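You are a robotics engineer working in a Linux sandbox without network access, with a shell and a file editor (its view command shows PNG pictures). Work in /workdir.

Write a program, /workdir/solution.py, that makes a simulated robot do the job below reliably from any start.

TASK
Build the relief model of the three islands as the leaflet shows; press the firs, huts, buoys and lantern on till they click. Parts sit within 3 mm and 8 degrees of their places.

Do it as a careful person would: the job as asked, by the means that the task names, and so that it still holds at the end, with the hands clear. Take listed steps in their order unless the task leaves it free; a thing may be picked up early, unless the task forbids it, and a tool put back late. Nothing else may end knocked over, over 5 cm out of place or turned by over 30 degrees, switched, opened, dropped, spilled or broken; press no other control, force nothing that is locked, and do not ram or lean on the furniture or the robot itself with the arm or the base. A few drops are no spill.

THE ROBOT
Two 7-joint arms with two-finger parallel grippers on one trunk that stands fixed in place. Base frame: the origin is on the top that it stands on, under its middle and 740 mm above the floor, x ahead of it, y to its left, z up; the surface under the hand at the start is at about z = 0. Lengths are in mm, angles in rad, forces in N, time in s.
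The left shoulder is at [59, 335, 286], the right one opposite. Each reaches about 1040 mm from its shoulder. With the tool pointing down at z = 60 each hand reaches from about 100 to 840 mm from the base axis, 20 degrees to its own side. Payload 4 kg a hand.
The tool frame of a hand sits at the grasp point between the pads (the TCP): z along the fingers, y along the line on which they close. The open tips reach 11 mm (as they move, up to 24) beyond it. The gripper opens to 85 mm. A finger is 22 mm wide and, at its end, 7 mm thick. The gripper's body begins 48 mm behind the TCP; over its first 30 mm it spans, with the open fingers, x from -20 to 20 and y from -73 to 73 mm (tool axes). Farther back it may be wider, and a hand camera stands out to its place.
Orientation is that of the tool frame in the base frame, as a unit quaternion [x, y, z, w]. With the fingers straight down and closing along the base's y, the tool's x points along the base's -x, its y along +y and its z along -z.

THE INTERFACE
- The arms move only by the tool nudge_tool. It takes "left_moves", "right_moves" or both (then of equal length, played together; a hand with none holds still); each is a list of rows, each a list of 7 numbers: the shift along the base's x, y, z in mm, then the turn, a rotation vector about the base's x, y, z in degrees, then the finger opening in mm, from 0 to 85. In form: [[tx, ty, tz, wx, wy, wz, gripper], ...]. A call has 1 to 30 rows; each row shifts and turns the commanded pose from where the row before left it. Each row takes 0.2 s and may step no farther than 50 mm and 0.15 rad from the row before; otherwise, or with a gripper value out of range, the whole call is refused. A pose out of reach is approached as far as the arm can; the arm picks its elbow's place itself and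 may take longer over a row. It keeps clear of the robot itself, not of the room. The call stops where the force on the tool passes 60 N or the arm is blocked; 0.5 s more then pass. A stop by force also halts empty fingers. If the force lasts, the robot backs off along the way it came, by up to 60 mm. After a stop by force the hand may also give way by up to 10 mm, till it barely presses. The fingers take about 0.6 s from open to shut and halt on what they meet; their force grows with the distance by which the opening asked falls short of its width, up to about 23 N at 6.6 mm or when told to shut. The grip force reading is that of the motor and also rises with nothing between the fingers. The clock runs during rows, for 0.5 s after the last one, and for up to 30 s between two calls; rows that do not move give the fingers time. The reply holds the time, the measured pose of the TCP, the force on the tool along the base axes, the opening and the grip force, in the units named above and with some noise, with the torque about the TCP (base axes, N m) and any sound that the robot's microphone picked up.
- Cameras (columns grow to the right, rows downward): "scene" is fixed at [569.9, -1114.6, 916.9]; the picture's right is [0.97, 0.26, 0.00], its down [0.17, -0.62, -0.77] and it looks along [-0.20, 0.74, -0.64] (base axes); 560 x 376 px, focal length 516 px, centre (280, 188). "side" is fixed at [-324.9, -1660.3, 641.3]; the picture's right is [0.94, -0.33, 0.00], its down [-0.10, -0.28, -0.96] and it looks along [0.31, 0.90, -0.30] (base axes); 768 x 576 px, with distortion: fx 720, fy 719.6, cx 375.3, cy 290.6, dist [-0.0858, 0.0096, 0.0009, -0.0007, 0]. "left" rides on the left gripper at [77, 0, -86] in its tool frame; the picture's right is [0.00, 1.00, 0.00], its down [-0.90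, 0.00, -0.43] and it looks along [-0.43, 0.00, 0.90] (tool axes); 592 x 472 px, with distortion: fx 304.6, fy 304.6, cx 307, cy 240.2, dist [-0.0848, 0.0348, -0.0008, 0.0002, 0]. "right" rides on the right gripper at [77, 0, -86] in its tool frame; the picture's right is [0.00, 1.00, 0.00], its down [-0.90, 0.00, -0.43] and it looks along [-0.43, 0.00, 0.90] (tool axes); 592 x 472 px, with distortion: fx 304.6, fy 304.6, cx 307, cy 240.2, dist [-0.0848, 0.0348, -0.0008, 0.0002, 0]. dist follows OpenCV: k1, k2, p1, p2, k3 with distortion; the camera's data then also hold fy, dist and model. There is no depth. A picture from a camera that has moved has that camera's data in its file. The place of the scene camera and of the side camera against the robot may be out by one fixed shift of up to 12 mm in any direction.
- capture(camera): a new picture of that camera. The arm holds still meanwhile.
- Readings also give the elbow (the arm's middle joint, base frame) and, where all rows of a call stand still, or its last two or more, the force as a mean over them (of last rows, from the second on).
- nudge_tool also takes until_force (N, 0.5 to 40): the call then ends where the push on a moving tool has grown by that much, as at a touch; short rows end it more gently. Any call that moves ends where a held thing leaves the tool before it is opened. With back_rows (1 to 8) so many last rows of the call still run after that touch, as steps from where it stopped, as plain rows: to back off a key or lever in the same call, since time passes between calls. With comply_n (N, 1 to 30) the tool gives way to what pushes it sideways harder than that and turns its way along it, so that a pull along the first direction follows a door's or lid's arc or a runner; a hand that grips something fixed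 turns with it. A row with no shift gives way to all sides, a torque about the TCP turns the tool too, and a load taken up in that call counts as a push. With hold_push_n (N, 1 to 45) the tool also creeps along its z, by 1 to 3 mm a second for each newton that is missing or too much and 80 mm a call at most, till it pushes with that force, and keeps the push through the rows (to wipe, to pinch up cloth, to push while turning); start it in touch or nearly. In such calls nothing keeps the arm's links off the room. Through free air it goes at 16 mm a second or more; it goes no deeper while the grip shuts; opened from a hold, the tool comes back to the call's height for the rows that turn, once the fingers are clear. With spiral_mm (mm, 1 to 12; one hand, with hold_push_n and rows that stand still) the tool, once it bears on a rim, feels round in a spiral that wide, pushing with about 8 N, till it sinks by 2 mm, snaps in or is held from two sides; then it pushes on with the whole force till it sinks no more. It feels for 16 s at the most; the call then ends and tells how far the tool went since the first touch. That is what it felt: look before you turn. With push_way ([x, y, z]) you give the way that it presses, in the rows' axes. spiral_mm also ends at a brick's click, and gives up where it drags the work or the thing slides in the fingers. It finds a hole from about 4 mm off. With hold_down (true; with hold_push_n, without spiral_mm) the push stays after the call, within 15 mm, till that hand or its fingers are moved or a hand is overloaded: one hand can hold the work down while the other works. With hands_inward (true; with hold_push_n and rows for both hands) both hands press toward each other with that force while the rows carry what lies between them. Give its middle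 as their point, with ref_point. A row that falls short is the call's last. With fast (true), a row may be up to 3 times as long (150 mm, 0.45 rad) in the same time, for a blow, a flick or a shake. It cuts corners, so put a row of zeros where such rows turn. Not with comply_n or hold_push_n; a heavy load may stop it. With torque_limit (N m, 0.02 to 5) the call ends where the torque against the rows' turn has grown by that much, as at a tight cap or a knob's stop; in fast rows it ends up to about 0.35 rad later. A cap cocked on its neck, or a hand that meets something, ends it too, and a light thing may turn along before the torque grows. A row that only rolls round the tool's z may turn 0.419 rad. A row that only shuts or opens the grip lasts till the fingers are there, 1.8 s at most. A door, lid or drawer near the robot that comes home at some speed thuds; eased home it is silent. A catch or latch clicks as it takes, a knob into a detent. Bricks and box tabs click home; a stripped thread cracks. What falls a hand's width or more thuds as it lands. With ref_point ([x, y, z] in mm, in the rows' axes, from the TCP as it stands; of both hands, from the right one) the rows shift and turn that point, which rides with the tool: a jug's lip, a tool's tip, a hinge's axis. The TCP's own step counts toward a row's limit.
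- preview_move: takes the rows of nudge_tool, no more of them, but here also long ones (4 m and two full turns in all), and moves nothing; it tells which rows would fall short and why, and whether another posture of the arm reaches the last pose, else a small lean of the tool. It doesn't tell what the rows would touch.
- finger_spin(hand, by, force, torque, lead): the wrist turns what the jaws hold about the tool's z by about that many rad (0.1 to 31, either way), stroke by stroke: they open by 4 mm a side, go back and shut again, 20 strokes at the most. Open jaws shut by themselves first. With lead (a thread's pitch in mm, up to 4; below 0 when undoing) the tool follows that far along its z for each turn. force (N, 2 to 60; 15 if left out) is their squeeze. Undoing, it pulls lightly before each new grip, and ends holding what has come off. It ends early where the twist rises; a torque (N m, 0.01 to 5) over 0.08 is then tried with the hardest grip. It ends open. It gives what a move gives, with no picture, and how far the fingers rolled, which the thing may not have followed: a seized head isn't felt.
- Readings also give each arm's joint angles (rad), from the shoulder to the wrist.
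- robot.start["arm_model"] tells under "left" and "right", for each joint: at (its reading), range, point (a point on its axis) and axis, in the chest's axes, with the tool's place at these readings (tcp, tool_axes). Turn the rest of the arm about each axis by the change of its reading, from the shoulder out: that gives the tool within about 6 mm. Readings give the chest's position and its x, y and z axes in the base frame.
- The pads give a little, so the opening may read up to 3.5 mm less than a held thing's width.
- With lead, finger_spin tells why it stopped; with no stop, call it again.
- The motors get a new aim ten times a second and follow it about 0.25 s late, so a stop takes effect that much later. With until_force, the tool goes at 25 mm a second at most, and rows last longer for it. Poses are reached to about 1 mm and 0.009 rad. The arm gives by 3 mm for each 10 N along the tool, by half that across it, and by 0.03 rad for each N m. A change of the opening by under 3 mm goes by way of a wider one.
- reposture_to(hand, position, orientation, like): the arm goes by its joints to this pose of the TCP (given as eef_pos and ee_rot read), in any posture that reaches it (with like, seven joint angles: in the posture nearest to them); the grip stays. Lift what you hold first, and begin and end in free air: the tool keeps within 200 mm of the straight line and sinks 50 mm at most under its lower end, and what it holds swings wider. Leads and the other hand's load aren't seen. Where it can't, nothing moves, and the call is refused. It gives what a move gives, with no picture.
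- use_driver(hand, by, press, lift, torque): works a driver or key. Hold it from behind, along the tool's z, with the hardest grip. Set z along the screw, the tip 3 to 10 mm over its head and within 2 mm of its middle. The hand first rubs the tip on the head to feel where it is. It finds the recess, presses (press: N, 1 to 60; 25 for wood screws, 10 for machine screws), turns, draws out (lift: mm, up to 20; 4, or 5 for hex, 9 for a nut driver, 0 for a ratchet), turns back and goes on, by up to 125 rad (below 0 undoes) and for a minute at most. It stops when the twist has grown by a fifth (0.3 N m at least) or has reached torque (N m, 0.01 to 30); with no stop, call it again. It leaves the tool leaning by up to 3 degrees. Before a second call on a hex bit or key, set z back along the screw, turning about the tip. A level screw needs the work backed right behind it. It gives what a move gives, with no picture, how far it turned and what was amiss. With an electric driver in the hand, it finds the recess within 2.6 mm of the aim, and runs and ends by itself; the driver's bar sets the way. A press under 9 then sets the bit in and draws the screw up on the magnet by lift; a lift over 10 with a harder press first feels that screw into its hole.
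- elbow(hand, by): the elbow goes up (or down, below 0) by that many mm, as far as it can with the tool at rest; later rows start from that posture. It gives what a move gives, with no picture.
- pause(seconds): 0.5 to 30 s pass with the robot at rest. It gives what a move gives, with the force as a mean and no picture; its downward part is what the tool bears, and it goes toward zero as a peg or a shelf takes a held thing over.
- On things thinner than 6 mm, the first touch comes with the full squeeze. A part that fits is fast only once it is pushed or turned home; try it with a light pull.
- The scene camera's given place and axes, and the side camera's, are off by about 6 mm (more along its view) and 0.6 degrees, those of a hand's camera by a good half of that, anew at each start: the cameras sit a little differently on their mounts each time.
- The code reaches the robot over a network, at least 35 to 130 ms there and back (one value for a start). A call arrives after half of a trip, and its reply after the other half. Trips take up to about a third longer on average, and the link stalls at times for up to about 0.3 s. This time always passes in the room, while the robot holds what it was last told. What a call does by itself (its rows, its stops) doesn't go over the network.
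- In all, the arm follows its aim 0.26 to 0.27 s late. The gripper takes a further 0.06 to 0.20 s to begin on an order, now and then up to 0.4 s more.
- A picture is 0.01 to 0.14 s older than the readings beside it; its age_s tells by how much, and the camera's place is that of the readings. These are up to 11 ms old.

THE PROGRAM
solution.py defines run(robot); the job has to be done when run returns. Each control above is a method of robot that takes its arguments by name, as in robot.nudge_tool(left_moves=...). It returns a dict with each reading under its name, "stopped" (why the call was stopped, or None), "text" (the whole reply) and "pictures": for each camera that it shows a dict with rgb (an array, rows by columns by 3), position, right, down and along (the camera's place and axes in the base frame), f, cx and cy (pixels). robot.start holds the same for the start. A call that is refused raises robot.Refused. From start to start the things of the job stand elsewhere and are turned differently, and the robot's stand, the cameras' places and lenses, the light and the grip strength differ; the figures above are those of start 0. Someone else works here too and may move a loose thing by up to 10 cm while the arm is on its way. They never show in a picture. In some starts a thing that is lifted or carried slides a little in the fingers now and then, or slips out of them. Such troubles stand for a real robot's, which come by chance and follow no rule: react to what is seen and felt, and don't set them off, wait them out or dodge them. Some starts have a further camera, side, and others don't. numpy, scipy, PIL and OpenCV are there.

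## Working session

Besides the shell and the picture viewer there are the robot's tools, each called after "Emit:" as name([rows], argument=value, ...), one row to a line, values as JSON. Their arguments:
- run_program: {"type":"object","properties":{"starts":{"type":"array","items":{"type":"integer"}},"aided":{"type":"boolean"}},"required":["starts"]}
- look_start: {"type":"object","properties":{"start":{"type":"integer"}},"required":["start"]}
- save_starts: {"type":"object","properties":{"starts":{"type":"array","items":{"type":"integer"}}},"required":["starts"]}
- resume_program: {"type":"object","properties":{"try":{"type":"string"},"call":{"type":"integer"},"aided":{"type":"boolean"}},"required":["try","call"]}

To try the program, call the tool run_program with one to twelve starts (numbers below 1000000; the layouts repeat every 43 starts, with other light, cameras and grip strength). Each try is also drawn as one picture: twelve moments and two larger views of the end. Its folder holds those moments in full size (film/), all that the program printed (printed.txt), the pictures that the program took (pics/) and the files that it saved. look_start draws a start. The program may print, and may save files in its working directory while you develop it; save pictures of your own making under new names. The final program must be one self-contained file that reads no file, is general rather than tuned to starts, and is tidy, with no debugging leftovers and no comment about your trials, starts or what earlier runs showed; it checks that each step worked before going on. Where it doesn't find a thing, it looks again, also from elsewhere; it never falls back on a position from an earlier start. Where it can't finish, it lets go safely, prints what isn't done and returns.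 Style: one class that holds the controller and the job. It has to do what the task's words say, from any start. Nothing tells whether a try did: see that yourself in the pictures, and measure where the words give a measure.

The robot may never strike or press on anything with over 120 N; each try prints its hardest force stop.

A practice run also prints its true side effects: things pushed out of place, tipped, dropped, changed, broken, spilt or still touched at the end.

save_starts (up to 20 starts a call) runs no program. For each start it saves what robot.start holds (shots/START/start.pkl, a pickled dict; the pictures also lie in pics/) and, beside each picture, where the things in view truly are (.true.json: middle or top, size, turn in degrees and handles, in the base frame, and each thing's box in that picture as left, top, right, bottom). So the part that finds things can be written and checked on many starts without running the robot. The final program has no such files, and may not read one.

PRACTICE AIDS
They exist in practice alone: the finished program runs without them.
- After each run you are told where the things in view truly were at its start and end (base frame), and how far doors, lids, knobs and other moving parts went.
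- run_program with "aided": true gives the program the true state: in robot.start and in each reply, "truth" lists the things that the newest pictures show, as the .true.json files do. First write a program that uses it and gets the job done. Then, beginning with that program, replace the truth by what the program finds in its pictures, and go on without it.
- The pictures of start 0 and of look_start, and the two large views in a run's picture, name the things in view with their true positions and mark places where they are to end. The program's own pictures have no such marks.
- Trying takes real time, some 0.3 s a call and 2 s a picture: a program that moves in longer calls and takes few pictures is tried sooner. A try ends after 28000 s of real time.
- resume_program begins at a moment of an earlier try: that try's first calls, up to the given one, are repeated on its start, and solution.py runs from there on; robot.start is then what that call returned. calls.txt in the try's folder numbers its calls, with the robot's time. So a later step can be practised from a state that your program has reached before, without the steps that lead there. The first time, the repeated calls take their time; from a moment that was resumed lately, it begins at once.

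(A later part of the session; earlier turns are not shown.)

```bash
cd /workdir; sed -n 560,785p src/g_builder.py
```

```text
        for thing, pose in self.known_things():
            corners = (apply(pose, thing.vertices) - TABLE[0, 0])[:, :2] / CELL
            cv2.fillConvexPoly(free, cv2.convexHull(corners.round().astype(np.int32)), 0)
        room = ndimage.distance_transform_edt(free)[::3, ::3].ravel() * CELL
        spots = TABLE[::3, ::3].reshape(-1, 3)
        crowding = np.maximum(shape.size / 2 + 50 - room, 0)
        spot_costs = crowding / 12 + np.linalg.norm(spots - near, axis=1) / 200
        spot_costs[(crowding > 42) | (spots[:, 0] < 60)] = np.inf
        poses, costs = [], []
        while len(poses) < 400 and spot_costs.min() < np.inf:
            best = spots[spot_costs.argmin()]
            poses += [frame(best, yaw) @ frame(-shape.middle * (1, 1, 0))
                      for yaw in range(0, 360, 30)]
            costs += [spot_costs.min()] * 12
            spot_costs[np.linalg.norm(spots - best, axis=1) < 65] = np.inf
        handy = np.zeros(len(poses), bool)
        for arm, grasp, _ in islice(self.seaters(step), 6):
            room, tools = self.room_for(arm, planned=True), [pose @ grasp.pose for pose in poses]
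            for number, _ in self.reachable(arm, tools, HOVER, room, slack=8):
                hulls = [gripper_hull(round(grasp.width + 9))]
                handy[number] |= self.hand_gap(tools[number], hulls, room, standing=True) > 8
        if shape.turned:
            handy = handy.reshape(-1, 12).any(1).repeat(12)
        costs = np.array(costs) + 8 * ~handy
        order = np.argsort(costs, kind='stable')
        return [Record(pose=poses[number], cost=costs[number]) for number in order[:180]]

    def free_station(self, arm, shape, grasp, places, room, roll):
        """The best station at which to let the part go on one of the free places, or None."""
        best = None
        for cost, release in sorted(releases(shape, grasp), key=lambda option: option[0]):
            if best and cost + places[0].cost >= best.cost:
                break
            station = self.station(arm, [place.pose @ release for place in places], grasp, room,
                                   CLEARING, roll, [cost + place.cost for place in places], slack=6)
            if station and (best is None or station.cost < best.cost):
                best = station
        return best

    def plan(self, part, grasps, find_station):
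        """The best way for one hand to take the part to a station, or None."""
        any_way_round = part.shape.turned and grasps is self.grasps[part.kind]
        sources = turned_copies(part.pose) if any_way_round else [part.pose]
        best = None
        for arm in sorted(self.arms, key=lambda arm: arm is not self.working):
            room, trials = self.room_for(arm, part, planned=True), 0
            change = 1.2 * (arm is not self.working) if arm.calibrated else arm.reluctance
            for grasp in grasps:
                if best and change + grasp.outlook >= best.cost:
                    break
                take = self.take_station(arm, part, sources, grasp, room)
                put = take and find_station(arm, grasp, room, take.joints[6])
                cost = change + grasp.cost + take.cost + put.cost if put else np.inf
                if put and (best is None or cost < best.cost):
                    best = Record(arm=arm, part=part, grasp=grasp, take=take, put=put, cost=cost)
                trials += bool(put)
                if trials == 8:
                    break
        return best

    def plan_relay(self, step, part):
        """The best way to bring the part to a free place of the table, or None."""
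        def release(arm, grasp, *terms):
            return self.free_station(arm, part.shape, grasp, places, *terms)

        places = self.free_places(step, part.middle)
        plan = not part.astray and self.plan(part, self.grasps[step.kind], release)
        if plan and plan.take.cost < AWKWARD:
            return plan
        return cheapest(plan, self.plan(part, loose_grasps(part.shape, part.pose), release))

    def plan_slide(self, part):
        """The best way to slide the part out into the open, or None."""
        def crowding(pose):
            gaps = things.query(apply(pose, part.shape.skin), distance_upper_bound=40)[0]
            return np.mean(np.sort(np.maximum(35 - gaps, 0))[-len(gaps) // 4:]) / 2

        def slide(arm, grasp, room, roll):
            return self.station(arm, poses, grasp, room, CLEARING, roll, costs)

        things = cKDTree(self.room_for(self.working, part).by_y.T)
        now, poses, costs = crowding(part.pose), [], []
        for way, length in product(ring(circle(1), 0), (20, 35, 50)):
            pose = shifted(part.pose, length * way)
            passed = [crowding(each) for each in between(part.pose, pose, 8)]
            on_table = at_cell(self.bare.view(np.uint8), part.middle + length * way)
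            if on_table and max(passed) < now + 1:
                poses.append(pose)
                costs.append(passed[-1] + length / 50)
        return self.plan(part, list(touches(part.shape, part.pose)), slide)

    def choose(self, step):
        """Plans how to take the next part for the step: one that is astray, else the nearest.

        If no hand can well bring a part straight to its seat, the plan takes it to a free place.
        If the fingers have no room beside it, the plan slides it into the open.
        """
        def seat(arm, *terms):
            return self.seat_station(arm, step, *terms)

        parts = sorted(self.parts_for(step)[0], key=lambda part: (
            not part.astray, distance(part.pose, self.working.aim)))
        for part in parts:
            direct = not part.astray and self.plan(part, self.grasps[step.kind], seat)
            plan = direct
            if not direct or direct.take.cost >= AWKWARD:
                plan = cheapest(direct, self.plan_relay(step, part))
            if plan:
                return Record(**vars(plan), purpose='seat' if plan is direct else 'relay')
            plan = self.plan_slide(part)
            if plan:
                return Record(**vars(plan), purpose='slide')
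        self.drop_parts(parts[:1])
        step.misses += 1
        raise RuntimeError(f'no hand can take the {step.kind}')

    # ------------------------------------------------------------ handling parts

    def confirm(self, part, view):
        """The part as a close view shows it; it may have been moved since it was last seen."""
        match = fit_resting(view, part.shape, part.pose)
        self.debug('confirm', match.score, match.share, match.middle - part.middle, part.quality)
        stayed = part.quality > 0.5 and distance(match.pose, part.pose) < 4
        self.drop_parts([part])
        if match.score > (0.3 if part.astray else 0.42 if stayed else 0.6):
            self.note_part(match, max(part.quality, 0.95), part.astray)
        self.take_stock(view, least=0.7)
        for found in sorted(self.parts, key=lambda found: -found.quality):
            if found.kind == part.kind and distance(found.pose, part.pose) < 20:
                return found
        if is_gone(view, part.shape, part.pose):
            self.working.errand = None
        raise RuntimeError(f'the {part.kind} is not where it was seen')

    def approach(self, step):
        """Brings an open hand over a part for the step; returns the plan, checked from there."""
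        for _ in range(4):
            plan = self.choose(step)
            arm, part, pose = plan.arm, plan.part, plan.take.pose
            arm.errand = plan.take.tool
            if not arm.calibrated:
                self.calibrate(arm)
                continue
            self.work_with(arm)
            self.grip(arm, plan.take.opening)
            self.travel(arm, plan.take.above, plan.take.joints)
            plan.part = found = self.confirm(part, self.look(arm))
            upright = found.shape.turned and not found.astray
            pose = frame(found.pose[:3, 3], heading_of(pose)) if upright else found.pose
            plan.take = self.take_station(arm, found, [pose], plan.grasp,
                                          self.room_for(arm, found), slack=1.5)
            if plan.take and found.astray == part.astray and self.is_near(arm, plan.take.above):
                return plan
        raise RuntimeError(f'the hand did not get over the {step.kind}')

    def is_near(self, arm, pose):
        return distance(pose, arm.aim) < 15 and angle_between(pose, arm.aim) < 20

    def pick(self, plan):
        """Takes the part up, and notes how it sits in the fingers."""
        arm, part, take = plan.arm, plan.part, plan.take
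        self.grip(arm, take.opening)
        across, back = take.tool[:3, 1], (take.above - take.tool)[:3, 3]
        way = unit(back - (back @ across) * across)
        way *= np.ptp(apply(part.pose, part.shape.vertices) @ way).clip(0, 45) + 4
        self.move_to(arm, shifted(take.tool, way))
        if not any(self.advance(arm, (take.tool - arm.aim)[:3, 3], 4)
                   or arm.aim[2, 3] < take.tool[2, 3] + 2.5 for _ in range(2)):
            self.glide(arm, shifted(arm.aim, way), step=8)
            self.drop_parts([part])
            raise RuntimeError(f'the fingers met something beside the {part.kind}')
        self.grip(arm, 0)
        self.drop_parts([part])
        tool, width = self.tool(arm), self.width(arm)
        self.debug('pick', (tool - take.tool)[:3, 3], width - plan.grasp.width)
        if not -5 - 0.15 * width * part.astray < width - plan.grasp.width < 4:
            self.grip(arm, max(take.opening, width + 9))
            self.glide(arm, shifted(arm.aim, way), step=8)
            raise RuntimeError(f'the fingers did not close on the {part.kind}')
        off_centre = (inverse(tool) @ take.tool)[1, 3] * tool[:3, 1]
        arm.load = make_load(part.shape, inverse(tool) @ shifted(take.pose, -off_centre), width)
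        arm.source = take.tool
        if by_post(part):
            self.advance(arm, 0.7 * back, 10)
        self.lift(arm)

    def slide(self, plan):
        """Draws the part along, with the finger tips pressing lightly on its top."""
        arm = plan.arm
        self.grip(arm, NEARLY_SHUT)
        self.move_to(arm, shifted(plan.take.tool, 12 * UP))
        self.drop_parts([plan.part])
        if not self.advance(arm, -18 * UP, 2):
            goal = shifted(arm.aim, (plan.put.tool - plan.take.tool)[:3, 3] * (1, 1, 0))
            self.follow(arm, between(arm.aim, goal, 3), hold_push_n=3, push_way=[0, 0, -1])
            arm.aim = self.tool(arm)
        self.glide(arm, shifted(arm.aim, HOVER * UP), step=15)
        self.grip(arm, WIDE_OPEN)
        self.take_stock(self.look(arm))

    def pegs_at(self, arm):
        """Points on the pegs that the load is close to, and may hang on."""
        pegs = apply(self.board, self.peg_shape.skin)
        load = apply(arm.aim @ arm.load.pose, arm.load.shape.skin)
        return pegs[cKDTree(load[:, :2]).query(pegs[:, :2])[0] < 12]

    def lift(self, arm):
        """Lifts the load gently off the ground and off any peg, to which it gives way."""
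        pegs = self.pegs_at(arm)
        foot = lowest_point([arm.load.hull], arm.aim)
        top = arm.aim[2, 3] + max(pegs[:, 2].max(initial=0) + 6 - foot, 12)
        for _ in range(10):
            if (self.advance(arm, (top - arm.aim[2, 3]) * UP, 4 if len(pegs) else 10)
                    or arm.aim[2, 3] > top - 2):
                return
            if not len(pegs):
                break
            middle = apply(arm.aim @ arm.load.pose, arm.load.shape.middle)
            self.give_way(arm, pegs[np.linalg.norm(pegs - middle, axis=1).argmin()], UP, (1, 1, 1))
        kind = arm.load.kind
        self.let_go(arm, self.width(arm) + 9, 25 * UP)
        raise RuntimeError(f'the {kind} is caught on something')

    def check_grip(self, arm, view):
        """Finds how the held part sits in the fingers now; it may have slid or tipped in them."""
        shape, pose = arm.load.shape, view.tool @ arm.load.pose
```

```bash
cd /workdir; cat src/f_plan.py; cp dev/final_031.py solution.py
```

```text
# ---------------------------------------------------------------- grasps and room

WIDE_OPEN = 85.0
NEARLY_SHUT = 6.0
TIP_GAP = 2.0
PITCHES = (0, 7, -7, 15, -15, 22, -22, 30, -30, 37, -37, 45, -45)
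ROLLS = (0, 10, -10, 22, -22, 35, -35)
CELL = 5.0
TABLE = lattice(np.arange(-150, 850, CELL), np.arange(-1400, 1000, CELL), 0)
STANDS_FROM = 430.0
POST_FOOT = 52.0


def pinch(outline, x, heading):
    """Where pads at x that close across the heading meet an outline, and how far apart."""
    place = frame((x, 0, 0), heading)
    local = apply(inverse(place), ring(subdivided(outline, 1.0), 0))
    across = local[np.abs(local[:, 0]) < PAD_HALF, 1]
    return place @ frame((0, (across.max() + across.min()) / 2, 0)), np.ptp(across)


def bite(outline, place, pad):
    """How far down its sides a part is gripped, by pads with these points in the frame place."""
    x, y, _ = apply(inverse(place), ring(subdivided(outline, 1.0), 0)).T
    fronts = [np.where(np.abs(x - pad[:, :1]) < 0.6, side * y, -1e3).max(1) for side in (1, -1)]
    return LAYER_HEIGHT - max(pad[front > front.max() - 0.5, 2].min() for front in fronts)


def make_grasps(shape):
    """The ways to hold an upright part, as poses of the tool in its frame, the best first."""
    if shape.turned:
        seats = [(np.eye(4), 2 * shape.high[0], 0.0)]
    else:
        seats, length = [], shape.high[0] - shape.low[0]
        for offset in (0, -6, 6, -12, 12, -18, 18, -26, 26):
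            if abs(offset) < 0.28 * length:
                place, width = min((pinch(shape.outline, shape.middle[0] + offset, heading)
                                    for heading in range(-16, 17, 2)), key=lambda seat: seat[1])
                seats += [(place @ frame(yaw=flip), width, abs(offset) / 12) for flip in (0, 180)]
    grasps = []
    for place, width, cost in seats:
        tip = finger_tip(width)
        pad = lattice(np.linspace(-PAD_HALF, PAD_HALF, 23), np.linspace(tip - 22, tip, 23), 0)
        for pitch in PITCHES:
            turn = spin((0, np.radians(pitch), 0)) @ DOWNWARD
            points = pad.reshape(-1, 3)[:, (0, 2, 1)] @ turn.T
            tcp = (TIP_GAP - points[:, 2].min()) * UP
            touching = points[(points + tcp)[:, 2] < LAYER_HEIGHT]
            tcp[0] = -touching[:, 0].mean()
            pose, depth = place @ frame(tcp, turn=turn), bite(shape.outline, place, touching + tcp)
            if depth > 4 and gap_to(gripper_hull(round(width), 2), pose, shape.skin) > 5:
                total = cost + abs(pitch) / 10 + max(7 - depth, 0) / 3
                grasps.append(Record(pose=pose, width=width, cost=total, outlook=total))
    return sorted(grasps, key=lambda grasp: grasp.cost)


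def pad_seats(points, size):
    """Where pads that close along y hold a cloud of points firmly.

    Yields the TCP, the opening and how far the finger tips reach over the faces that they press.
    """
    x, y, z = points.T
    for offset in np.arange(-8, 9) * max(size / 18, 2.5):
        inner, outer = np.abs(x - offset) < PAD_HALF - 2.5, np.abs(x - offset) < PAD_HALF + 1
        if not inner.any():
            continue
        depths = z[outer].min() + np.arange(0, 33, 1.5)
        above = z <= depths[:, None]
        high, widest = (np.where(above & strip, y, -1e3).max(1) for strip in (inner, outer))
        low, lowest = (np.where(above & strip, y, 1e3).min(1) for strip in (inner, outer))
        for tip in range(2, len(depths) - 1):
            width = widest[tip + 1] - lowest[tip + 1]
            reach = 1.5 * (high[:tip] - low[:tip] > width - 1.5).sum()
            if 3 <= reach <= 10.5 and 9 < width < WIDE_OPEN - 9:
                yield ((offset, (high[tip] + low[tip]) / 2, depths[tip] - finger_tip(width)),
                       width, reach)


def loose_grasps(shape, pose):
    """The ways to hold a part that lies anyhow, in order of how well they can set it upright."""
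    middle = apply(pose, shape.middle)
    points = apply(pose, np.unique(shape.edges.points.round(1), axis=0)) - middle
    ahead = pose[:3, 2 if shape.turned or abs(pose[2, 0]) > 0.8 else 0]
    grasps = []
    for heading, roll, pitch in product(range(0, 360, 15), ROLLS, [*range(-45, 61, 15), 70]):
        turn = Rotation.from_euler('ZXY', (np.degrees(np.arctan2(ahead[1], ahead[0])) + heading,
                                           roll, pitch), degrees=True).as_matrix() @ DOWNWARD
        across = np.abs(turn[:, 1] @ pose[:3, :3]).clip(0, 1)
        skew = np.degrees(np.arcsin(across[2]) if shape.turned else np.arccos(across.max()))
        if skew > (14 if shape.turned else 32):
            continue
        for tcp, width, reach in pad_seats(points @ turn, shape.size):
            tool = frame(middle + turn @ tcp, turn=turn)
            if lowest_point([gripper_hull(round(width + spare)) for spare in (0, 9)], tool) > 1.5:
                lever = np.linalg.norm((tool[:2, 3] + finger_tip(width) * turn[:2, 2] - middle[:2]))
                grasp = Record(pose=inverse(pose) @ tool, width=width)
                grasp.cost = (skew / 8 + abs(roll) / 12 + abs(pitch) / 30 + lever / 25
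                              + max(9 - reach, 0) / 2.5)
                grasp.outlook = grasp.cost + min((cost for cost, _ in releases(shape, grasp)),
                                                 default=np.inf)
                grasps.append(grasp)
    surface = dots_on(shape, 1500).points
    return [grasp for grasp in sorted(grasps, key=lambda grasp: grasp.outlook)
            if gap_to(gripper_hull(round(grasp.width), 1), grasp.pose, shape.skin) > 3
            and gap_to(gripper_hull(round(grasp.width + 9)), grasp.pose, surface) > 2]


def touches(shape, pose):
    """The ways to set the tips of the nearly shut fingers on top of a part, given as grasps."""
    points = apply(pose, shape.skin)
    crest, grasps = points[points[:, 2] > points[:, 2].max() - 2], []
    spread = np.outer((0, 1, -1), 0.33 * np.ptp(crest @ pose[:3, 0]) * pose[:3, 0])
    for offset, lean, yaw, roll in product(spread[:3 if shape.kind in OUTLINES else 1],
                                           (0, 20, 35, 50), range(0, 360, 30), (0, 180)):
        turn = Rotation.from_euler('ZYZ', (yaw, lean, roll), degrees=True).as_matrix() @ DOWNWARD
        tip = turn @ (-PAD_HALF * np.sign(turn[2, 0].round(2)), 0, finger_tip(NEARLY_SHUT))
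        tool = frame(crest.mean(0) + offset - tip, turn=turn)
        cost = lean / 10 + np.linalg.norm(offset) / 25
        grasps.append(Record(pose=inverse(pose) @ tool, width=NEARLY_SHUT, cost=cost, outlook=cost))
    return sorted(grasps, key=lambda grasp: grasp.cost)


def releases(shape, grasp):
    """Poses, with costs, in which a held part can be let go on the table, as upright as may be.

    Where the hand is in the way, the part leans or hangs a little and falls into place.
    """
    safe = 70 if shape.kind in OUTLINES else 20 if shape.turned else 35
    hulls = [gripper_hull(round(min(grasp.width + spare, WIDE_OPEN))) for spare in (0, 16)]
    x, y, z = unit(np.cross(UP, grasp.pose[:3, 2]) + (1e-6, 0, 0))
    cross = np.array([(0, -z, y), (z, 0, -x), (-y, x, 0)])
    for lean in range(0, int(min(185 - tilt_of(grasp.pose), 101)), 10):
        angle = np.radians(lean)
        turn = np.eye(3) + np.sin(angle) * cross + (1 - np.cos(angle)) * cross @ cross
        foot = shape.vertices[np.argmin(shape.vertices @ turn[2])]
        pose = frame(foot * (1, 1, 0) - turn @ foot, turn=turn)
        drop = max(1.5 - lowest_point(hulls, pose @ grasp.pose), 0)
        if drop < 8:
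            slope = max(120 - lean - tilt_of(grasp.pose), 0) / 20
            yield lean / 12 + 5 * (lean > safe) + drop / 2 + slope, shifted(pose, drop * UP)


def cheapest(*plans):
    return min(filter(None, plans), key=lambda plan: plan.cost, default=None)


def turned_copies(pose, count=24):
    return [pose @ frame(yaw=yaw) for yaw in np.arange(count) * 360 / count]


def look_poses(base, target, reach, slant):
    """Tool poses, with costs, whose camera sees the target from that far and past the fingers."""
    sight = CAMERA_IN_TOOL[:3, 3] + reach * unit(np.array([-slant, 0, 1]))
    across = np.cross(unit((target - base) * (1, 1, 0)), UP)
    for lean, yaw in product((0, 15, -15, 30, -30, 45), range(0, 360, 30)):
        turn = spin(across * np.radians(lean)) @ frame(yaw=yaw)[:3, :3] @ DOWNWARD
        yield abs(lean) / 10, frame(target - turn @ sight, turn=turn)


def bare_table(view, known):
    """The cells of the table that the view shows bare.

    Those that only the known pixels hide count too, where they are seen steeply from above.
    """
    def shows(mask):
        return sample(mask.view(np.uint8), project(view, TABLE), cv2.INTER_NEAREST) > 0

    clean = ndimage.binary_opening(colour_mask(view, 'table') | known, np.ones((3, 3)))
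    labels, _ = ndimage.label(clean)
    wide = (np.bincount(labels.ravel()) > 2500)[labels] & clean
    reach = np.linalg.norm(TABLE - view.pose[:3, 3], axis=-1)
    steepness = np.where(shows(known), 1.45, 2.6)
    return shows(wide) & (reach < np.minimum(steepness * view.pose[2, 3], SIGHT))


def at_cell(values, point):
    """The value for a point in a map of the table; 0 beyond the map."""
    cell = (point - TABLE[0, 0])[None, None, :2] / CELL
    return sample(values, cell, cv2.INTER_NEAREST)[0, 0]


def overlap(part, other):
    """Whether two sightings claim the same piece of the table."""
    if np.linalg.norm((part.middle - other.middle)[:2]) > 150:
        return False
    hulls = [cv2.convexHull(apply(each.pose, each.shape.vertices)[:, :2].astype(np.float32))
             for each in (part, other)]
    return cv2.intersectConvexConvex(*hulls)[0] > 0.25 * min(map(cv2.contourArea, hulls))


def unknown_things(free):
    """Points that cover whatever may stand where the table has not been seen bare.

    Small things are low. Large ones at the back are leaflet stands, which rise toward the wall.
    """
    taken = ndimage.binary_opening(~free, np.ones((2, 2)))
    rim = TABLE[taken & ~ndimage.binary_erosion(taken, iterations=6, border_value=1)]
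    points = [rim + z * UP for z in (10, 20, 30)]
    large = ~ndimage.binary_opening(free, np.ones((4, 4))) & (TABLE[..., 0] > STANDS_FROM)
    large = ndimage.binary_opening(large, np.ones((15, 15)))
    rows = np.flatnonzero(large.any(1))
    fronts = np.full(len(free), np.inf)
    fronts[rows] = TABLE[rows, large[rows].argmax(1), 0]
    for depth in range(0, 141, 10):
        spread = 2 * int((10 + 0.3 * depth) / CELL) + 1
        edge = ndimage.minimum_filter1d(fronts, spread) + depth
        for back in range(0, 160 - depth, 10):
            shows = ndimage.maximum_filter1d(edge, 5) > edge + back if back else np.isfinite(edge)
            points.append(ring(np.c_[edge + back, TABLE[:, 0, 1]][shows], 20 + 1.9 * depth))
    return np.vstack(points)


def by_post(part):
    """Whether a part lies so near the camera's post that its crossbar hangs over the fingers."""
    return part is not None and part.middle[0] < 123 and abs(part.middle[1]) < 76


def backed_off(tool, by, aslant):
    return shifted(tool, -by * tool[:3, 2] if aslant else by * UP)


# The camera's post between the arms: its foot, its clamp, its crossbar and the leaning pole.
CROSSBAR = rectangle(240, 54, -46)
TRUNK = np.vstack([skin(circle(POST_FOOT), 0, 46), skin(rectangle(76, 66), 46, 90),
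                   skin(CROSSBAR, 88, 110),
                   *(ring(circle(22, -0.25 * (z - 110)), z) for z in range(110, 800, 20))])
UNDER_CROSSBAR = skin(CROSSBAR, 0, 88)
ARM_FOOT = skin(circle(56), 0, 330, spacing=6)
```

```bash
cd /workdir; cat dev/t10.py; echo ----; cat dev/t9.py; echo ----; cat dev/t8.py; echo ---; grep -n "CAMERA_IN_TOOL" src/*.py; grep -n "def solve_mount" -A45 src/*.py
```

```text
from cl import *
import glob
runs=sorted(p.split('/')[-2] for p in glob.glob('../runs/*/log.pkl') if p.split('/')[-2]>='029' and '029_start227' not in p)[::-1][int(sys.argv[1])::2]
for run in runs:
    L=LOG(run)
    for hand in('right','left'):
        A=[];B=[];W=[];last=None
        for m,kw,r in L:
            if isinstance(r,str): continue
            if hand+'_eef_pos' in r: last=r
            if hand in r.get('pictures',{}):
                p=r['pictures'][hand]; ax=np.array([p['right'],p['down'],p['along']]).T
                cam=frame(p['position'],turn=Rotation.from_matrix(ax).as_matrix())@inverse(CAMERA_IN_TOOL)
                T=frame(last[hand+'_eef_pos'],turn=Rotation.from_quat(last[hand+'_ee_rot']).as_matrix())
                A.append(np.c_[np.eye(3),cam[:3,:3]]); B.append((cam-T)[:3,3]); W.append(np.degrees(spin_vector(T[:3,:3].T@cam[:3,:3])))
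        if len(A)<12: continue
        A=np.vstack(A);B=np.concatenate(B); x=np.linalg.solve(A.T@A+.01*np.eye(6),A.T@B); res=(B-A@x).reshape(-1,3)
        print(run[4:],hand[0],len(W),'base',x[:3],'tool',x[3:],'res',res.std(0),'max',np.abs(res).max().round(1),'rot',np.mean(W,0))
----
from t7 import *
for run in sys.argv[1:]:
    b,a,G=groups(run); ref=solve2(a,G,[])[0]; L=LOG(run); print(run)
    for e in G[0][1]:
        v=e.view; v.pose=v.tool@ref
        f=fit([v],BS,b.board,(4,4,.01,.01,.01,2),(8,4,2.5,2)); r=L[v.n][2]; p=r['pictures'][v.hand]; r=L[v.n-1][2]
        ax=np.array([p['right'],p['down'],p['along']]).T
        cam=frame(p['position'],turn=Rotation.from_matrix(ax).as_matrix())@inverse(CAMERA_IN_TOOL)
        T=frame(r[v.hand+'_eef_pos'],turn=Rotation.from_quat(r[v.hand+'_ee_rot']).as_matrix())
        print(v.n,(f.pose-b.board)[:2,3],round(heading_of(f.pose)-heading_of(b.board),2),'bias',(cam-T)[:3,3],np.degrees(spin_vector(cam[:3,:3]@T[:3,:3].T)),'q',np.array(r[v.hand+'_joint angles']),p['age_s'])
----
from t7 import *
import glob
def sm(S,board,mount,spread):
    def poses(x): return board@twist((x[0],x[1],0,x[9],x[10],x[2])),mount@twist(x[3:9])
    def errors(x):
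        p,c=poses(x); return np.concatenate([edge_errors(e,p,e.view.tool@c) for e in S])
    w=np.concatenate([e.weights for e in S]); x=np.zeros(11)
    for s in (10,4,1.5,.7,.7): x=settle(errors,w,x,np.array(spread,float),s)
    return poses(x)[1],x[9:]
runs=sorted(p.split('/')[-2] for p in glob.glob('../runs/*/log.pkl') if p.split('/')[-2]>='027' and '028' not in p and '029_start227' not in p)[::-1][int(sys.argv[1])::2]
out={}
for run in runs:
    try:
        b,a,G=groups(run); ref=solve2(a,G,[10,11])[0]
    except Exception as x: print(run,x); continue
    S=[e for e in G[0][1] if e.tag=='stock']; R={}
    for nm,s,sp in (('now',S[:4],[20,20,5,3,3,3,.5,.5,.5,1e-3,1e-3]),('tilt',S[:4],[20,20,5,3,3,3,.5,.5,.5,.5,.5]),('tiltprior',S[:4],[20,20,5,5,5,5,.2,.2,.2,.5,.5]),('survey',S,[20,20,5,5,5,5,.2,.2,.2,.5,.5])):
        m,t=sm(s,b.board,CAMERA_IN_TOOL,sp); D=m@inverse(ref)
        R[nm]=np.r_[apply(D,(0,0,18))[:2],apply(D,(0,0,80))[:2],heading_of(D),t]
    out[run]=(R,show(ref))
    print(run,show(ref)[3:],*[f'{k} {np.hypot(*v[:2]):.2f}/{np.hypot(*(v[:2]-v[2:4])):.2f}/{v[4]:.1f}' for k,v in R.items()],R['tilt'][5:],flush=True)
---
src/e_arm.py:7:CAMERA_IN_TOOL = frame((76.64, 0, -86.2), turn=spin((0, -0.4437, 0)) @ spin((0, 0, np.pi / 2)))
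src/f_plan.py:155:    sight = CAMERA_IN_TOOL[:3, 3] + reach * unit(np.array([-slant, 0, 1]))
src/g_builder.py:40:        arm.mount, arm.calibrated, arm.parked = CAMERA_IN_TOOL, False, False
src/g_builder.py:281:        tool = view.pose @ inverse(CAMERA_IN_TOOL)
src/g_builder.py:543:        costs = [distance(pose @ grasp.pose @ CAMERA_IN_TOOL, shifted(self.board, 150 * UP)) / 100
src/c_vision.py:240:def solve_mount(sightings, board, mount):
src/c_vision.py-241-    """Fits the board's pose and the camera's pose on the tool to the board's edges in some views.
src/c_vision.py-242-
src/c_vision.py-243-    Returns both poses and the median error, in pixels, of the worst view.
src/c_vision.py-244-    """
src/c_vision.py-245-    def poses(x):
src/c_vision.py-246-        return board @ frame((x[0], x[1], 0), x[2]), mount @ twist(x[3:])
src/c_vision.py-247-
src/c_vision.py-248-    def errors(x):
src/c_vision.py-249-        pose, camera = poses(x)
src/c_vision.py-250-        return [edge_errors(edges, pose, edges.view.tool @ camera) for edges in sightings]
src/c_vision.py-251-
src/c_vision.py-252-    weights = np.concatenate([edges.weights for edges in sightings])
src/c_vision.py-253-    x, spread = np.zeros(9), np.array([20, 20, 5, 3, 3, 3, 0.5, 0.5, 0.5])
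src/c_vision.py-254-    for scale in (10, 4, 1.5, 0.7, 0.7):
src/c_vision.py-255-        x = settle(lambda x: np.concatenate(errors(x)), weights, x, spread, scale)
src/c_vision.py-256-    return (*poses(x), max(np.median(np.abs(error)) for error in errors(x)))
```

```bash
cd /workdir; cat dev/devrun.py dev/cl.py; cat src/e_arm.py | sed -n 1,191p
```

```text
import sys,time,pickle,builtins,os,traceback,json,io
import numpy as np
import sol
from rec import Rec,load
class P(pickle.Pickler):
    def persistent_id(s,o):
        if type(o) is sol.Record:
            if hasattr(o,'vertices'): return ('shape',getattr(o,'kind',None))
            if hasattr(o,'image'): return ('view',{k:v for k,v in vars(o).items() if k not in('image','hidden','hues')})
class Faulty(sol.ReliefBuilder):
    rate=0; todo=None; cases=None
    def dump(s,tag,**k):
        if s.cases is None: return
        d={a:v for a,v in vars(s).items() if a not in('robot','setbacks','shapes','grasps','rng','board_shape','peg_shape','cases','unknown')}
        d['reading']={a:v for a,v in s.reading.items() if a not in('pictures','text')}; d['bare']=np.packbits(s.bare)
        f=io.BytesIO(); P(f).dump(dict(state=d,**k)); pickle.dump((tag,s.robot.n,f.getvalue()),s.cases); s.cases.flush()
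    def look(s,arm,picture=None):
        v=super().look(arm,picture); v.n=0 if picture else s.robot.n; v.hand=arm.hand; v.width=s.width(arm); return v
    def num(s,step): return [i for i,x in enumerate(s.steps) if x is step][0]
    def check_grip(s,arm,view): s.dump('grip',views=[view],hand=arm.hand); return super().check_grip(arm,view)
    def confirm(s,part,view): s.dump('confirm',views=[view],part=part); return super().confirm(part,view)
    def height_seen(s,view,step): s.dump('seen',views=[view],step=s.num(step)); return super().height_seen(view,step)
    def take_stock(s,view,*a,**k): s.dump('stock',views=[view]); return super().take_stock(view,*a,**k)
    def choose(s,step): s.dump('choose',step=s.num(step)); return super().choose(step)
    def put_down(s,arm,step): s.dump('down',hand=arm.hand,step=s.num(step)); return super().put_down(arm,step)
    def travel(s,arm,goal,joints):
        try: return super().travel(arm,goal,joints)
        except s.setbacks as e: s.dump('way',hand=arm.hand,goal=goal,joints=joints,why=str(e)); raise
    def put_on(s,arm,step):
        if not hasattr(step,'hit'):
            step.hit=1
            if s.rng.random()<s.rate: s.todo=s.rng.random()**.6
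        try: super().put_on(arm,step)
        finally: s.todo=None
    def follow(s,arm,poses,**o):
        if s.todo is not None and arm.load and not o and len(poses)>4:
            k=int(s.todo*(len(poses)-2))+1; s.todo=None
            a=max(k-10,0)
            if a: super().follow(arm,poses[:a])
            way=[arm.aim,*poses[a:k+2]]
            rows=[np.r_[(b-c)[:3,3],np.degrees(sol.spin_vector(b[:3,:3]@c[:3,:3].T)),0 if i<len(way)-4 else min(arm.load.width+14,85)].tolist() for i,(c,b) in enumerate(zip(way,way[1:]))]
            ld,arm.load=arm.load,None
            s.take_reply(arm,s.robot.nudge_tool(**{arm.hand+'_moves':rows}),way[-1]); arm.load=ld
            s.debug('INJECT',arm.aim[:3,3])
            super().follow(arm,[arm.aim]*2)
        return super().follow(arm,poses,**o)
def number(start):
    for k,v in json.load(open('/workdir/dev/starts.json')).items():
        if np.abs(np.array(v)-start['left_eef_pos']).max()<.6: return int(k)
def make(r,inject):
    n=number(r.start)
    b=Faulty(r); b.rate=inject.get(n,inject.get('all',0)); b.rng=np.random.default_rng(inject.get('seed',0)*100+int(abs(sum(r.start['left_eef_pos']))*10)); return b
MV,LOC=sol.make_view,sol.locate
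def run(robot,inject={},resume=None):
    r=Rec(robot,load('/workdir/runs/'+resume[0]),resume[1]) if resume else Rec(robot)
    t=time.time(); c=time.process_time(); said=[]
    open('sol_used.py','w').write(open(sol.__file__).read())
    def both(*a,**k):
        builtins.print(*a,file=r.trace)
        if 'file' not in k: said.append(' '.join(map(str,a)))
    def mv(p,g): v=MV(p,g); v.gain=g; return v
    def loc(views,shape,things,spot):
        m=LOC(views,shape,things,spot); b.dump('locate',views=views,kind=shape.kind,spot=spot,pose=m.pose,score=m.score); return m
    sol.print=both; sol.make_view=mv; sol.locate=loc
    import signal
    class TooLong(BaseException): pass
    def stop(*a): raise TooLong('cpu cap')
    try: signal.signal(signal.SIGVTALRM,stop); signal.setitimer(signal.ITIMER_VIRTUAL,1500)
    except Exception as e: both('no cap',e)
    try: b=make(r,inject); b.cases=open('cases.pkl','wb'); b.build()
    except (Exception,TooLong):
        traceback.print_exc(file=r.trace); said.append(traceback.format_exc()[-300:])
    print(sum('Setback' in x for x in said),'setbacks;',said[-1],'real',round(time.time()-t),'cpu',round(time.process_time()-c))
def from_state(robot,run_,call,last=20):
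    import cl
    def mk(r,inject):
        b0,d=cl.open_case(run_,cl.cases(run_,None,call)[0],False)
        b=Faulty.__new__(Faulty); vars(b).update(vars(b0)); del b.debug
        b.robot=r; b.reading=r.start; b.rate=0; b.rng=np.random.default_rng(0); b.setbacks=(RuntimeError,ValueError,r.Refused)
        b.get_ready=None; del b.get_ready; Faulty.get_ready=lambda s:None; b.steps=b.steps[:last]
        return b
    globals()['make']=mk; run(robot)
"""case loader: cases(run, tag) -> list of (tag,call,bytes); open_case(run,entry) -> (builder, record)"""
from vt import *
import sol,io,functools
from calls import light
SH={k:make_part(k) for k in dict.fromkeys(s[0] for s in STEPS)}; BS,PS=make_board()
@functools.lru_cache(None)
def GR(): return {k:make_grasps(s) for k,s in SH.items()}
@functools.lru_cache(2)
def LOG(run): return light(run)
def cases(run,tag=None,lo=0,hi=1e9):
    out=[]
    with open('/workdir/runs/'+run+'/cases.pkl','rb') as f:
        while True:
            try: e=pickle.load(f)
            except Exception: break
            if (tag is None or e[0]==tag) and lo<=e[1]<=hi: out.append(e)
    return out
def open_case(run,e,images=True):
    class U(pickle.Unpickler):
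        def persistent_load(s,p):
            if p[0]=='shape': return SH.get(p[1],BS)
            v=Record(**p[1])
            if images:
                rep=LOG(run)[v.n][2]; pic=rep['pictures'][v.hand]
                rgb=cv2.imdecode(pic['rgb'],1) if pic['rgb'].ndim<3 else pic['rgb']
                v.raw=rgb; v.image=(rgb*v.gain).astype(np.float32); c=rgb>sol.BRIGHTEST; g=c.any(2); v.image[g]=sol.restore_highlights(v.image[g],c[g]); v.hidden=np.zeros(v.image.shape[:2],np.uint8); hide_fingers(v,v.tool,v.width)
            return v
    d=U(io.BytesIO(e[2])).load()
    b=sol.ReliefBuilder.__new__(sol.ReliefBuilder); vars(b).update(d.pop('state')); b.debug=lambda *a:None
    b.shapes=SH; b.board_shape,b.peg_shape=BS,PS; b.setbacks=(RuntimeError,); b.grasps=GR(); b.unknown=None
    b.bare=np.unpackbits(b.bare)[:TABLE[...,0].size].reshape(TABLE.shape[:2]).astype(bool)
    for a in b.arms: vars(a).setdefault('reluctance',2.0); vars(a).setdefault('source',None)
    old=b.steps; b.steps=[make_step(*s) for s in STEPS]
    for s,o in zip(b.steps,old): s.done=o.done
    return b,Record(**d)
def cropv(v,pt,r,out=250):
    c=project(v,np.array(pt,float)); size=r*v.focal[0]/np.linalg.norm(v.pose[:3,3]-pt); z=out/2/size
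    A=np.array([[z,0,-(c[0]-size)*z],[0,z,-(c[1]-size)*z]])
    return cv2.warpAffine(np.clip(v.image,0,255).astype(np.uint8),A,(out,out),flags=cv2.INTER_CUBIC)

# ---------------------------------------------------------------- arm and gripper

PAD_HALF = 11.0
CARRY_POSTURE = np.array([0, 0.1, 0, 1.65, 0, 1.39, 0])
DOWNWARD = np.diag([-1.0, 1.0, -1.0])
CAMERA_IN_TOOL = frame((76.64, 0, -86.2), turn=spin((0, -0.4437, 0)) @ spin((0, 0, np.pi / 2)))


def finger_tip(width):
    """How far the finger tips reach beyond the TCP at this opening."""
    return np.sqrt(57.15 ** 2 - (width / 2 - 5.4) ** 2) - 32.6


def slab(low, high, profile):
    return np.array([(x, y, z) for x in (low, high) for y, z in profile], float)


def gripper_solids(width):
    """The corners of convex solids that make up the half of the hand with y above 0."""
    half, tip = width / 2, finger_tip(width)
    swing = 0.588 - np.arcsin((half - 5.4) / 57.15)
    knuckle_y, knuckle_z = 30.6 + 31.8 * np.cos(swing), -83.1 + 31.8 * np.sin(swing)
    return [
        slab(-PAD_HALF, PAD_HALF, [(half, tip), (half + 7, tip), (half + 15, tip - 30),
                                   (half + 22, tip - 42), (half, tip - 42)]),
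        slab(-19, 19, [(half + 2, tip - 39), (half + 12, tip - 39), (half + 30, tip - 46),
                       (knuckle_y + 7, knuckle_z + 2), (knuckle_y + 4, knuckle_z - 9), (8, -80)]),
        slab(-20, 20, [(0, -50), (30, -50), (45, -90), (0, -90)]),
        slab(-55, 40, [(0, -78), (25, -78), (42, -95), (42, -300), (0, -300)]),
        slab(40, 99, [(0, -77), (17, -77), (17, -125), (0, -125)]),
        slab(20, 77, [(0, -128), (48, -128), (48, -165), (0, -165)]),
    ]


def make_hull(solids):
    """The corners and the bounding planes of convex solids and their mirror images in y."""
    planes = [np.unique(ConvexHull(corners).equations.round(4), axis=0) for corners in solids]
    count, corners = max(map(len, planes)), np.vstack(solids)
    return Record(planes=np.array([np.resize(rows, (count, 4)) for rows in planes], np.float32),
                  corners=np.vstack([corners, corners * (1, -1, 1)]))


@lru_cache(maxsize=None)
def gripper_hull(width, skip=0):
    """The hull of the hand at a whole number of mm of opening, without its first solids."""
    return make_hull(gripper_solids(width)[skip:])


def make_load(shape, pose, width):
    """A part that sits at this pose in the tool's frame."""
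    corners = apply(pose, shape.vertices)
    return Record(kind=shape.kind, shape=shape, pose=pose, width=width,
                  hull=make_hull([np.vstack([corners, corners * (1, -1, 1)])]))


def gap_to(hull, pose, points, most=40.0):
    """The least distance from the points to the hull at the pose, if it is under most."""
    local = apply(inverse(pose), points)
    local = local[((local > hull.corners.min(0) - most)
                   & (local < hull.corners.max(0) + most)).all(1)]
    local = np.c_[local, np.ones(len(local))].T.astype(np.float32)
    local[1] = np.abs(local[1])
    return float((hull.planes @ local).max(1).min(initial=most))


def lowest_point(hulls, pose):
    return min((hull.corners @ pose[2, :3]).min() for hull in hulls) + pose[2, 3]


def make_arm(model, chest):
    axes = unit(np.array(model['axis'], float))
    cross = np.array([np.cross(np.eye(3), axis) for axis in axes])
    turn = Rotation.from_matrix(np.array(model['tool_axes']).T).as_matrix()
    points, tcp = np.array(model['point']) + chest, np.array(model['tcp']) + chest
    margins = [(0.1, -0.1)] * 3 + [(0.2, -0.03)] + [(0.1, -0.1)] * 3
    return Record(zero=np.array(model['at']), limits=np.array(model['range']) + margins, axes=axes,
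                  cross=cross, points=points, tool=frame(tcp, turn=turn),
                  base=points[0] * (1, 1, 0), shoulder=np.array([*points[0, :2], points[1, 2]]),
                  lengths=np.linalg.norm(np.diff([*points[1::2], tcp], axis=0), axis=1))


def forward(arm, joints):
    """For rows of joint angles: the tool's pose, and a point and the axis of each joint."""
    turns = np.atleast_2d(joints) - arm.zero
    pose = np.tile(np.eye(4), (len(turns), 1, 1))
    points, axes = [], []
    for point, axis, cross, angle in zip(arm.points, arm.axes, arm.cross, turns.T):
        points.append(pose[:, :3, :3] @ point + pose[:, :3, 3])
        axes.append(pose[:, :3, :3] @ axis)
        link = np.tile(np.eye(4), (len(turns), 1, 1))
        link[:, :3, :3] += (np.sin(angle)[:, None, None] * cross
                            + (1 - np.cos(angle))[:, None, None] * (cross @ cross))
        link[:, :3, 3] = point - link[:, :3, :3] @ point
        pose = pose @ link
    return pose @ arm.tool, np.stack(points, 1), np.stack(axes, 1)


def tool_at(arm, posture):
    return forward(arm, posture)[0][0]


def may_reach(arm, pose, slack):
    """Whether the wrist, for this pose of the tool, is neither too near nor too far."""
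    upper, fore, hand = arm.lengths
    far, near = np.sqrt(upper ** 2 + fore ** 2 + 2 * upper * fore * np.cos(arm.limits[3]))
    span = np.linalg.norm(pose[:3, 3] - hand * pose[:3, 2] - arm.shoulder)
    return near + slack < span < far - slack / 2


def solve_joints(arm, poses, start=None):
    """Joint angles, elbow up, for each of the tool poses, and whether they reach it."""
    poses = np.array(poses)
    joints = planar_guess(arm, poses) if start is None else np.atleast_2d(start)
    low, high = arm.limits.T
    ease = np.array([1, 1, 0.6, 1, 0.8, 1, 1])
    for _ in range(25):
        joints = np.clip(joints, low, high)
        reached, points, axes = forward(arm, joints)
        error = np.c_[(poses[:, :3, 3] - reached[:, :3, 3]) / 300,
                      spin_vector(poses[:, :3, :3] @ reached[:, :3, :3].transpose(0, 2, 1))]
        solved = np.abs(error).max(1) < 1e-3
        if solved.all():
            break
        slope = np.concatenate([np.cross(axes, reached[:, None, :3, 3] - points) / 300, axes], 2)
        slope *= ease[:, None]
        normal = slope.transpose(0, 2, 1) @ slope + 1e-3 * np.eye(6)
        step = (slope @ np.linalg.solve(normal, error[..., None]))[..., 0] * ease
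        joints = joints + step / np.maximum(np.abs(step).max(1, keepdims=True) / 0.4, 1)
    return joints, solved


def planar_guess(arm, poses):
    """Joint angles that keep the arm in the upright plane through its wrist."""
    upper, fore, hand = arm.lengths
    wrist = poses[:, :3, 3] - hand * poses[:, :3, 2] - arm.shoulder
    span, out = np.linalg.norm(wrist, axis=1), np.hypot(wrist[:, 0], wrist[:, 1])
    joints = np.zeros((len(poses), 7))
    joints[:, 0] = np.arctan2(wrist[:, 1], wrist[:, 0]) * np.sign(arm.axes[0, 2])
    bend = (span ** 2 - upper ** 2 - fore ** 2) / (2 * upper * fore)
    joints[:, 3] = np.arccos(np.clip(bend, -1, 1))
    joints[:, 1] = np.arctan2(out, wrist[:, 2]) - np.arctan2(fore * np.sin(joints[:, 3]),
                                                             upper + fore * np.cos(joints[:, 3]))
    lean = np.arctan2((poses[:, :2, 2] * wrist[:, :2]).sum(1) / out, poses[:, 2, 2])
    joints[:, 5] = lean % (2 * np.pi) - joints[:, 1] - joints[:, 3]
    reached, _, axes = forward(arm, joints)
    have, want = reached[:, :3, 0], poses[:, :3, 0]
    joints[:, 6] = np.arctan2((np.cross(have, want) * axes[:, 6]).sum(1), (have * want).sum(1))
    return joints


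def ways_between(arm, start, end):
    """Lists of postures that lead from one posture to another, the plain ways first."""
    def drawn_in(posture, share):
        return posture + share * (CARRY_POSTURE - posture) * (0, 1, 1, 1, 1, 1, 0)

    def lifted(posture, rise):
        joints, solved = solve_joints(arm, [shifted(tool_at(arm, posture), rise * UP)], posture)
        return joints[0] if solved[0] else drawn_in(posture, rise / 300)

    yield [start, end]
    for share in (0.2, 0.4):
        yield [start, drawn_in((start + end) / 2, share), end]
    for share in (0.2, 0.5, 1):
        yield [start, drawn_in(start, share), drawn_in(end, share), end]
    for rise in (60, 130):
        first, last = lifted(start, rise), lifted(end, rise)
        yield [start, first, last, end]
        yield [start, first, drawn_in(first, 0.8), drawn_in(last, 0.8), last, end]
    random = np.random.default_rng(0)
    for _ in range(300):
        detour = start + random.random(7) * (end - start) + random.normal(0, 0.5, 7)
        yield [start, np.clip(detour, *arm.limits.T), end]


def arm_balls(arm, joints):
    """Centres along the arm's links, from its foot to its wrist; each stands for a ball."""
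    tool, points, _ = forward(arm, joints)
    foot = points[:, 0] * (1, 1, 0)
    shoulder = foot + points[:, 1] * UP
    flange = tool[:, :3, 3] - 110 * tool[:, :3, 2]
    links = ((foot, shoulder, 8), (shoulder, points[:, 3], 9), (points[:, 3], points[:, 5], 7),
             (points[:, 5], flange, 5))
    return np.hstack([np.linspace(a, b, count + 1, axis=1)[:, 1:] for a, b, count in links])


def hide_fingers(view, tool, width):
    for corners in gripper_solids(width)[:3]:
        for side in (1, -1):
            pixels = project(view, apply(tool, corners * (1, side, 1)))
            cv2.fillConvexPoly(view.hidden, cv2.convexHull(pixels.round().astype(np.int32)), 1)
```

```bash
cd /workdir/dev; (timeout 500 python3 t10.py 0 > a.txt 2>&1 &) ; timeout 500 python3 t10.py 1 > b.txt 2>&1; sleep 3; cat a.txt b.txt | sed 's/base.*tool/tool/; s/res.*max/max/' | sort | head -70
```

```text
start223 l 32 tool [ 0.03 -0.04 -0.08] max 0.3 rot [ 0.   -0.07  0.02]
start223 r 120 tool [ 0.1  -0.01 -0.09] max 0.5 rot [ 0.01 -0.07  0.02]
start224 l 62 tool [0.05 0.18 0.14] max 0.5 rot [-0.   -0.05 -0.11]
start224 r 63 tool [0.07 0.14 0.01] max 0.5 rot [ 0.   -0.06 -0.11]
start225 l 18 tool [ 0.14 -0.03 -0.23] max 0.4 rot [ 0.   -0.05  0.02]
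start225 r 372 tool [ 0.06 -0.03 -0.01] max 0.8 rot [-0.   -0.06  0.01]
start226 l 63 tool [ 0.04  0.02 -0.06] max 0.7 rot [-0.   -0.05 -0.01]
start226 r 17 tool [0.09 0.1  0.04] max 0.5 rot [ 0.02 -0.04 -0.01]
start227 r 79 tool [ 0.05 -0.03 -0.16] max 0.7 rot [ 0.   -0.06  0.02]
start228 l 28 tool [ 0.08  0.05 -0.43] max 0.5 rot [ 0.   -0.05  0.  ]
start228 r 71 tool [ 0.1   0.03 -0.02] max 0.5 rot [-0.02 -0.07 -0.02]
start229 l 25 tool [ 0.48 -0.    0.09] max 0.5 rot [ 0.   -0.06  0.03]
start229 r 90 tool [ 0.04 -0.04 -0.01] max 0.5 rot [-0.   -0.06  0.01]
start230 r 116 tool [0.07 0.1  0.03] max 0.7 rot [-0.02 -0.07 -0.06]
start231 l 69 tool [ 0.05 -0.06 -0.18] max 0.9 rot [-0.   -0.06  0.05]
start231 r 35 tool [ 0.02 -0.01 -0.01] max 0.6 rot [-0.01 -0.04  0.02]
start232 l 31 tool [ 0.09  0.01 -0.18] max 0.7 rot [ 0.   -0.06  0.02]
start232 r 65 tool [ 0.09 -0.06 -0.04] max 0.6 rot [-0.   -0.06  0.04]
start233 r 106 tool [1.13 0.09 0.47] max 0.7 rot [-0.   -0.07 -0.05]
start234 r 107 tool [ 0.07 -0.06  0.01] max 0.6 rot [ 0.01 -0.06  0.04]
start278 l 15 tool [ 0.17 -0.12  0.18] max 0.4 rot [-0.03 -0.03  0.07]
start278 r 64 tool [ 0.11 -0.08  0.33] max 0.5 rot [ 0.01 -0.06  0.06]
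start279 r 68 tool [ 0.08  0.06 -0.04] max 0.5 rot [-0.   -0.07 -0.03]
start280 l 49 tool [ 0.01  0.01 -0.06] max 0.7 rot [-0.02 -0.07 -0.02]
start280 r 29 tool [0.06 0.05 0.04] max 0.6 rot [ 0.01 -0.06  0.01]
start281 r 66 tool [0.08 0.01 0.05] max 0.6 rot [ 0.01 -0.06 -0.01]
start282 l 14 tool [ 0.07 -0.09 -0.81] max 0.4 rot [ 0.   -0.07  0.06]
start282 r 69 tool [ 0.93 -0.09  0.45] max 0.8 rot [ 0.01 -0.05  0.03]
start283 l 25 tool [ 0.04 -0.11 -0.16] max 0.6 rot [-0.01 -0.06  0.06]
start283 r 53 tool [ 0.07 -0.03 -0.05] max 0.6 rot [-0.01 -0.08  0.05]
start284 l 19 tool [ 0.09  0.18 -0.37] max 0.4 rot [-0.02 -0.06 -0.06]
start284 r 73 tool [ 0.08  0.15 -0.07] max 1.1 rot [-0.02 -0.07 -0.07]
start285 l 26 tool [ 0.11 -0.11  0.12] max 0.5 rot [-0.   -0.06  0.12]
start285 r 52 tool [ 0.08 -0.14 -0.17] max 0.8 rot [ 0.02 -0.06  0.1 ]
start5002 l 20 tool [ 0.06 -0.1  -0.19] max 0.5 rot [ 0.02 -0.06  0.06]
start5002 r 77 tool [ 0.08 -0.04  0.05] max 0.6 rot [ 0.02 -0.06  0.04]
start5007 r 107 tool [ 2.01 -0.06  0.82] max 0.6 rot [ 0.   -0.07  0.04]
start5011 r 74 tool [ 0.06  0.01 -0.06] max 0.8 rot [ 0.02 -0.04 -0.03]
```

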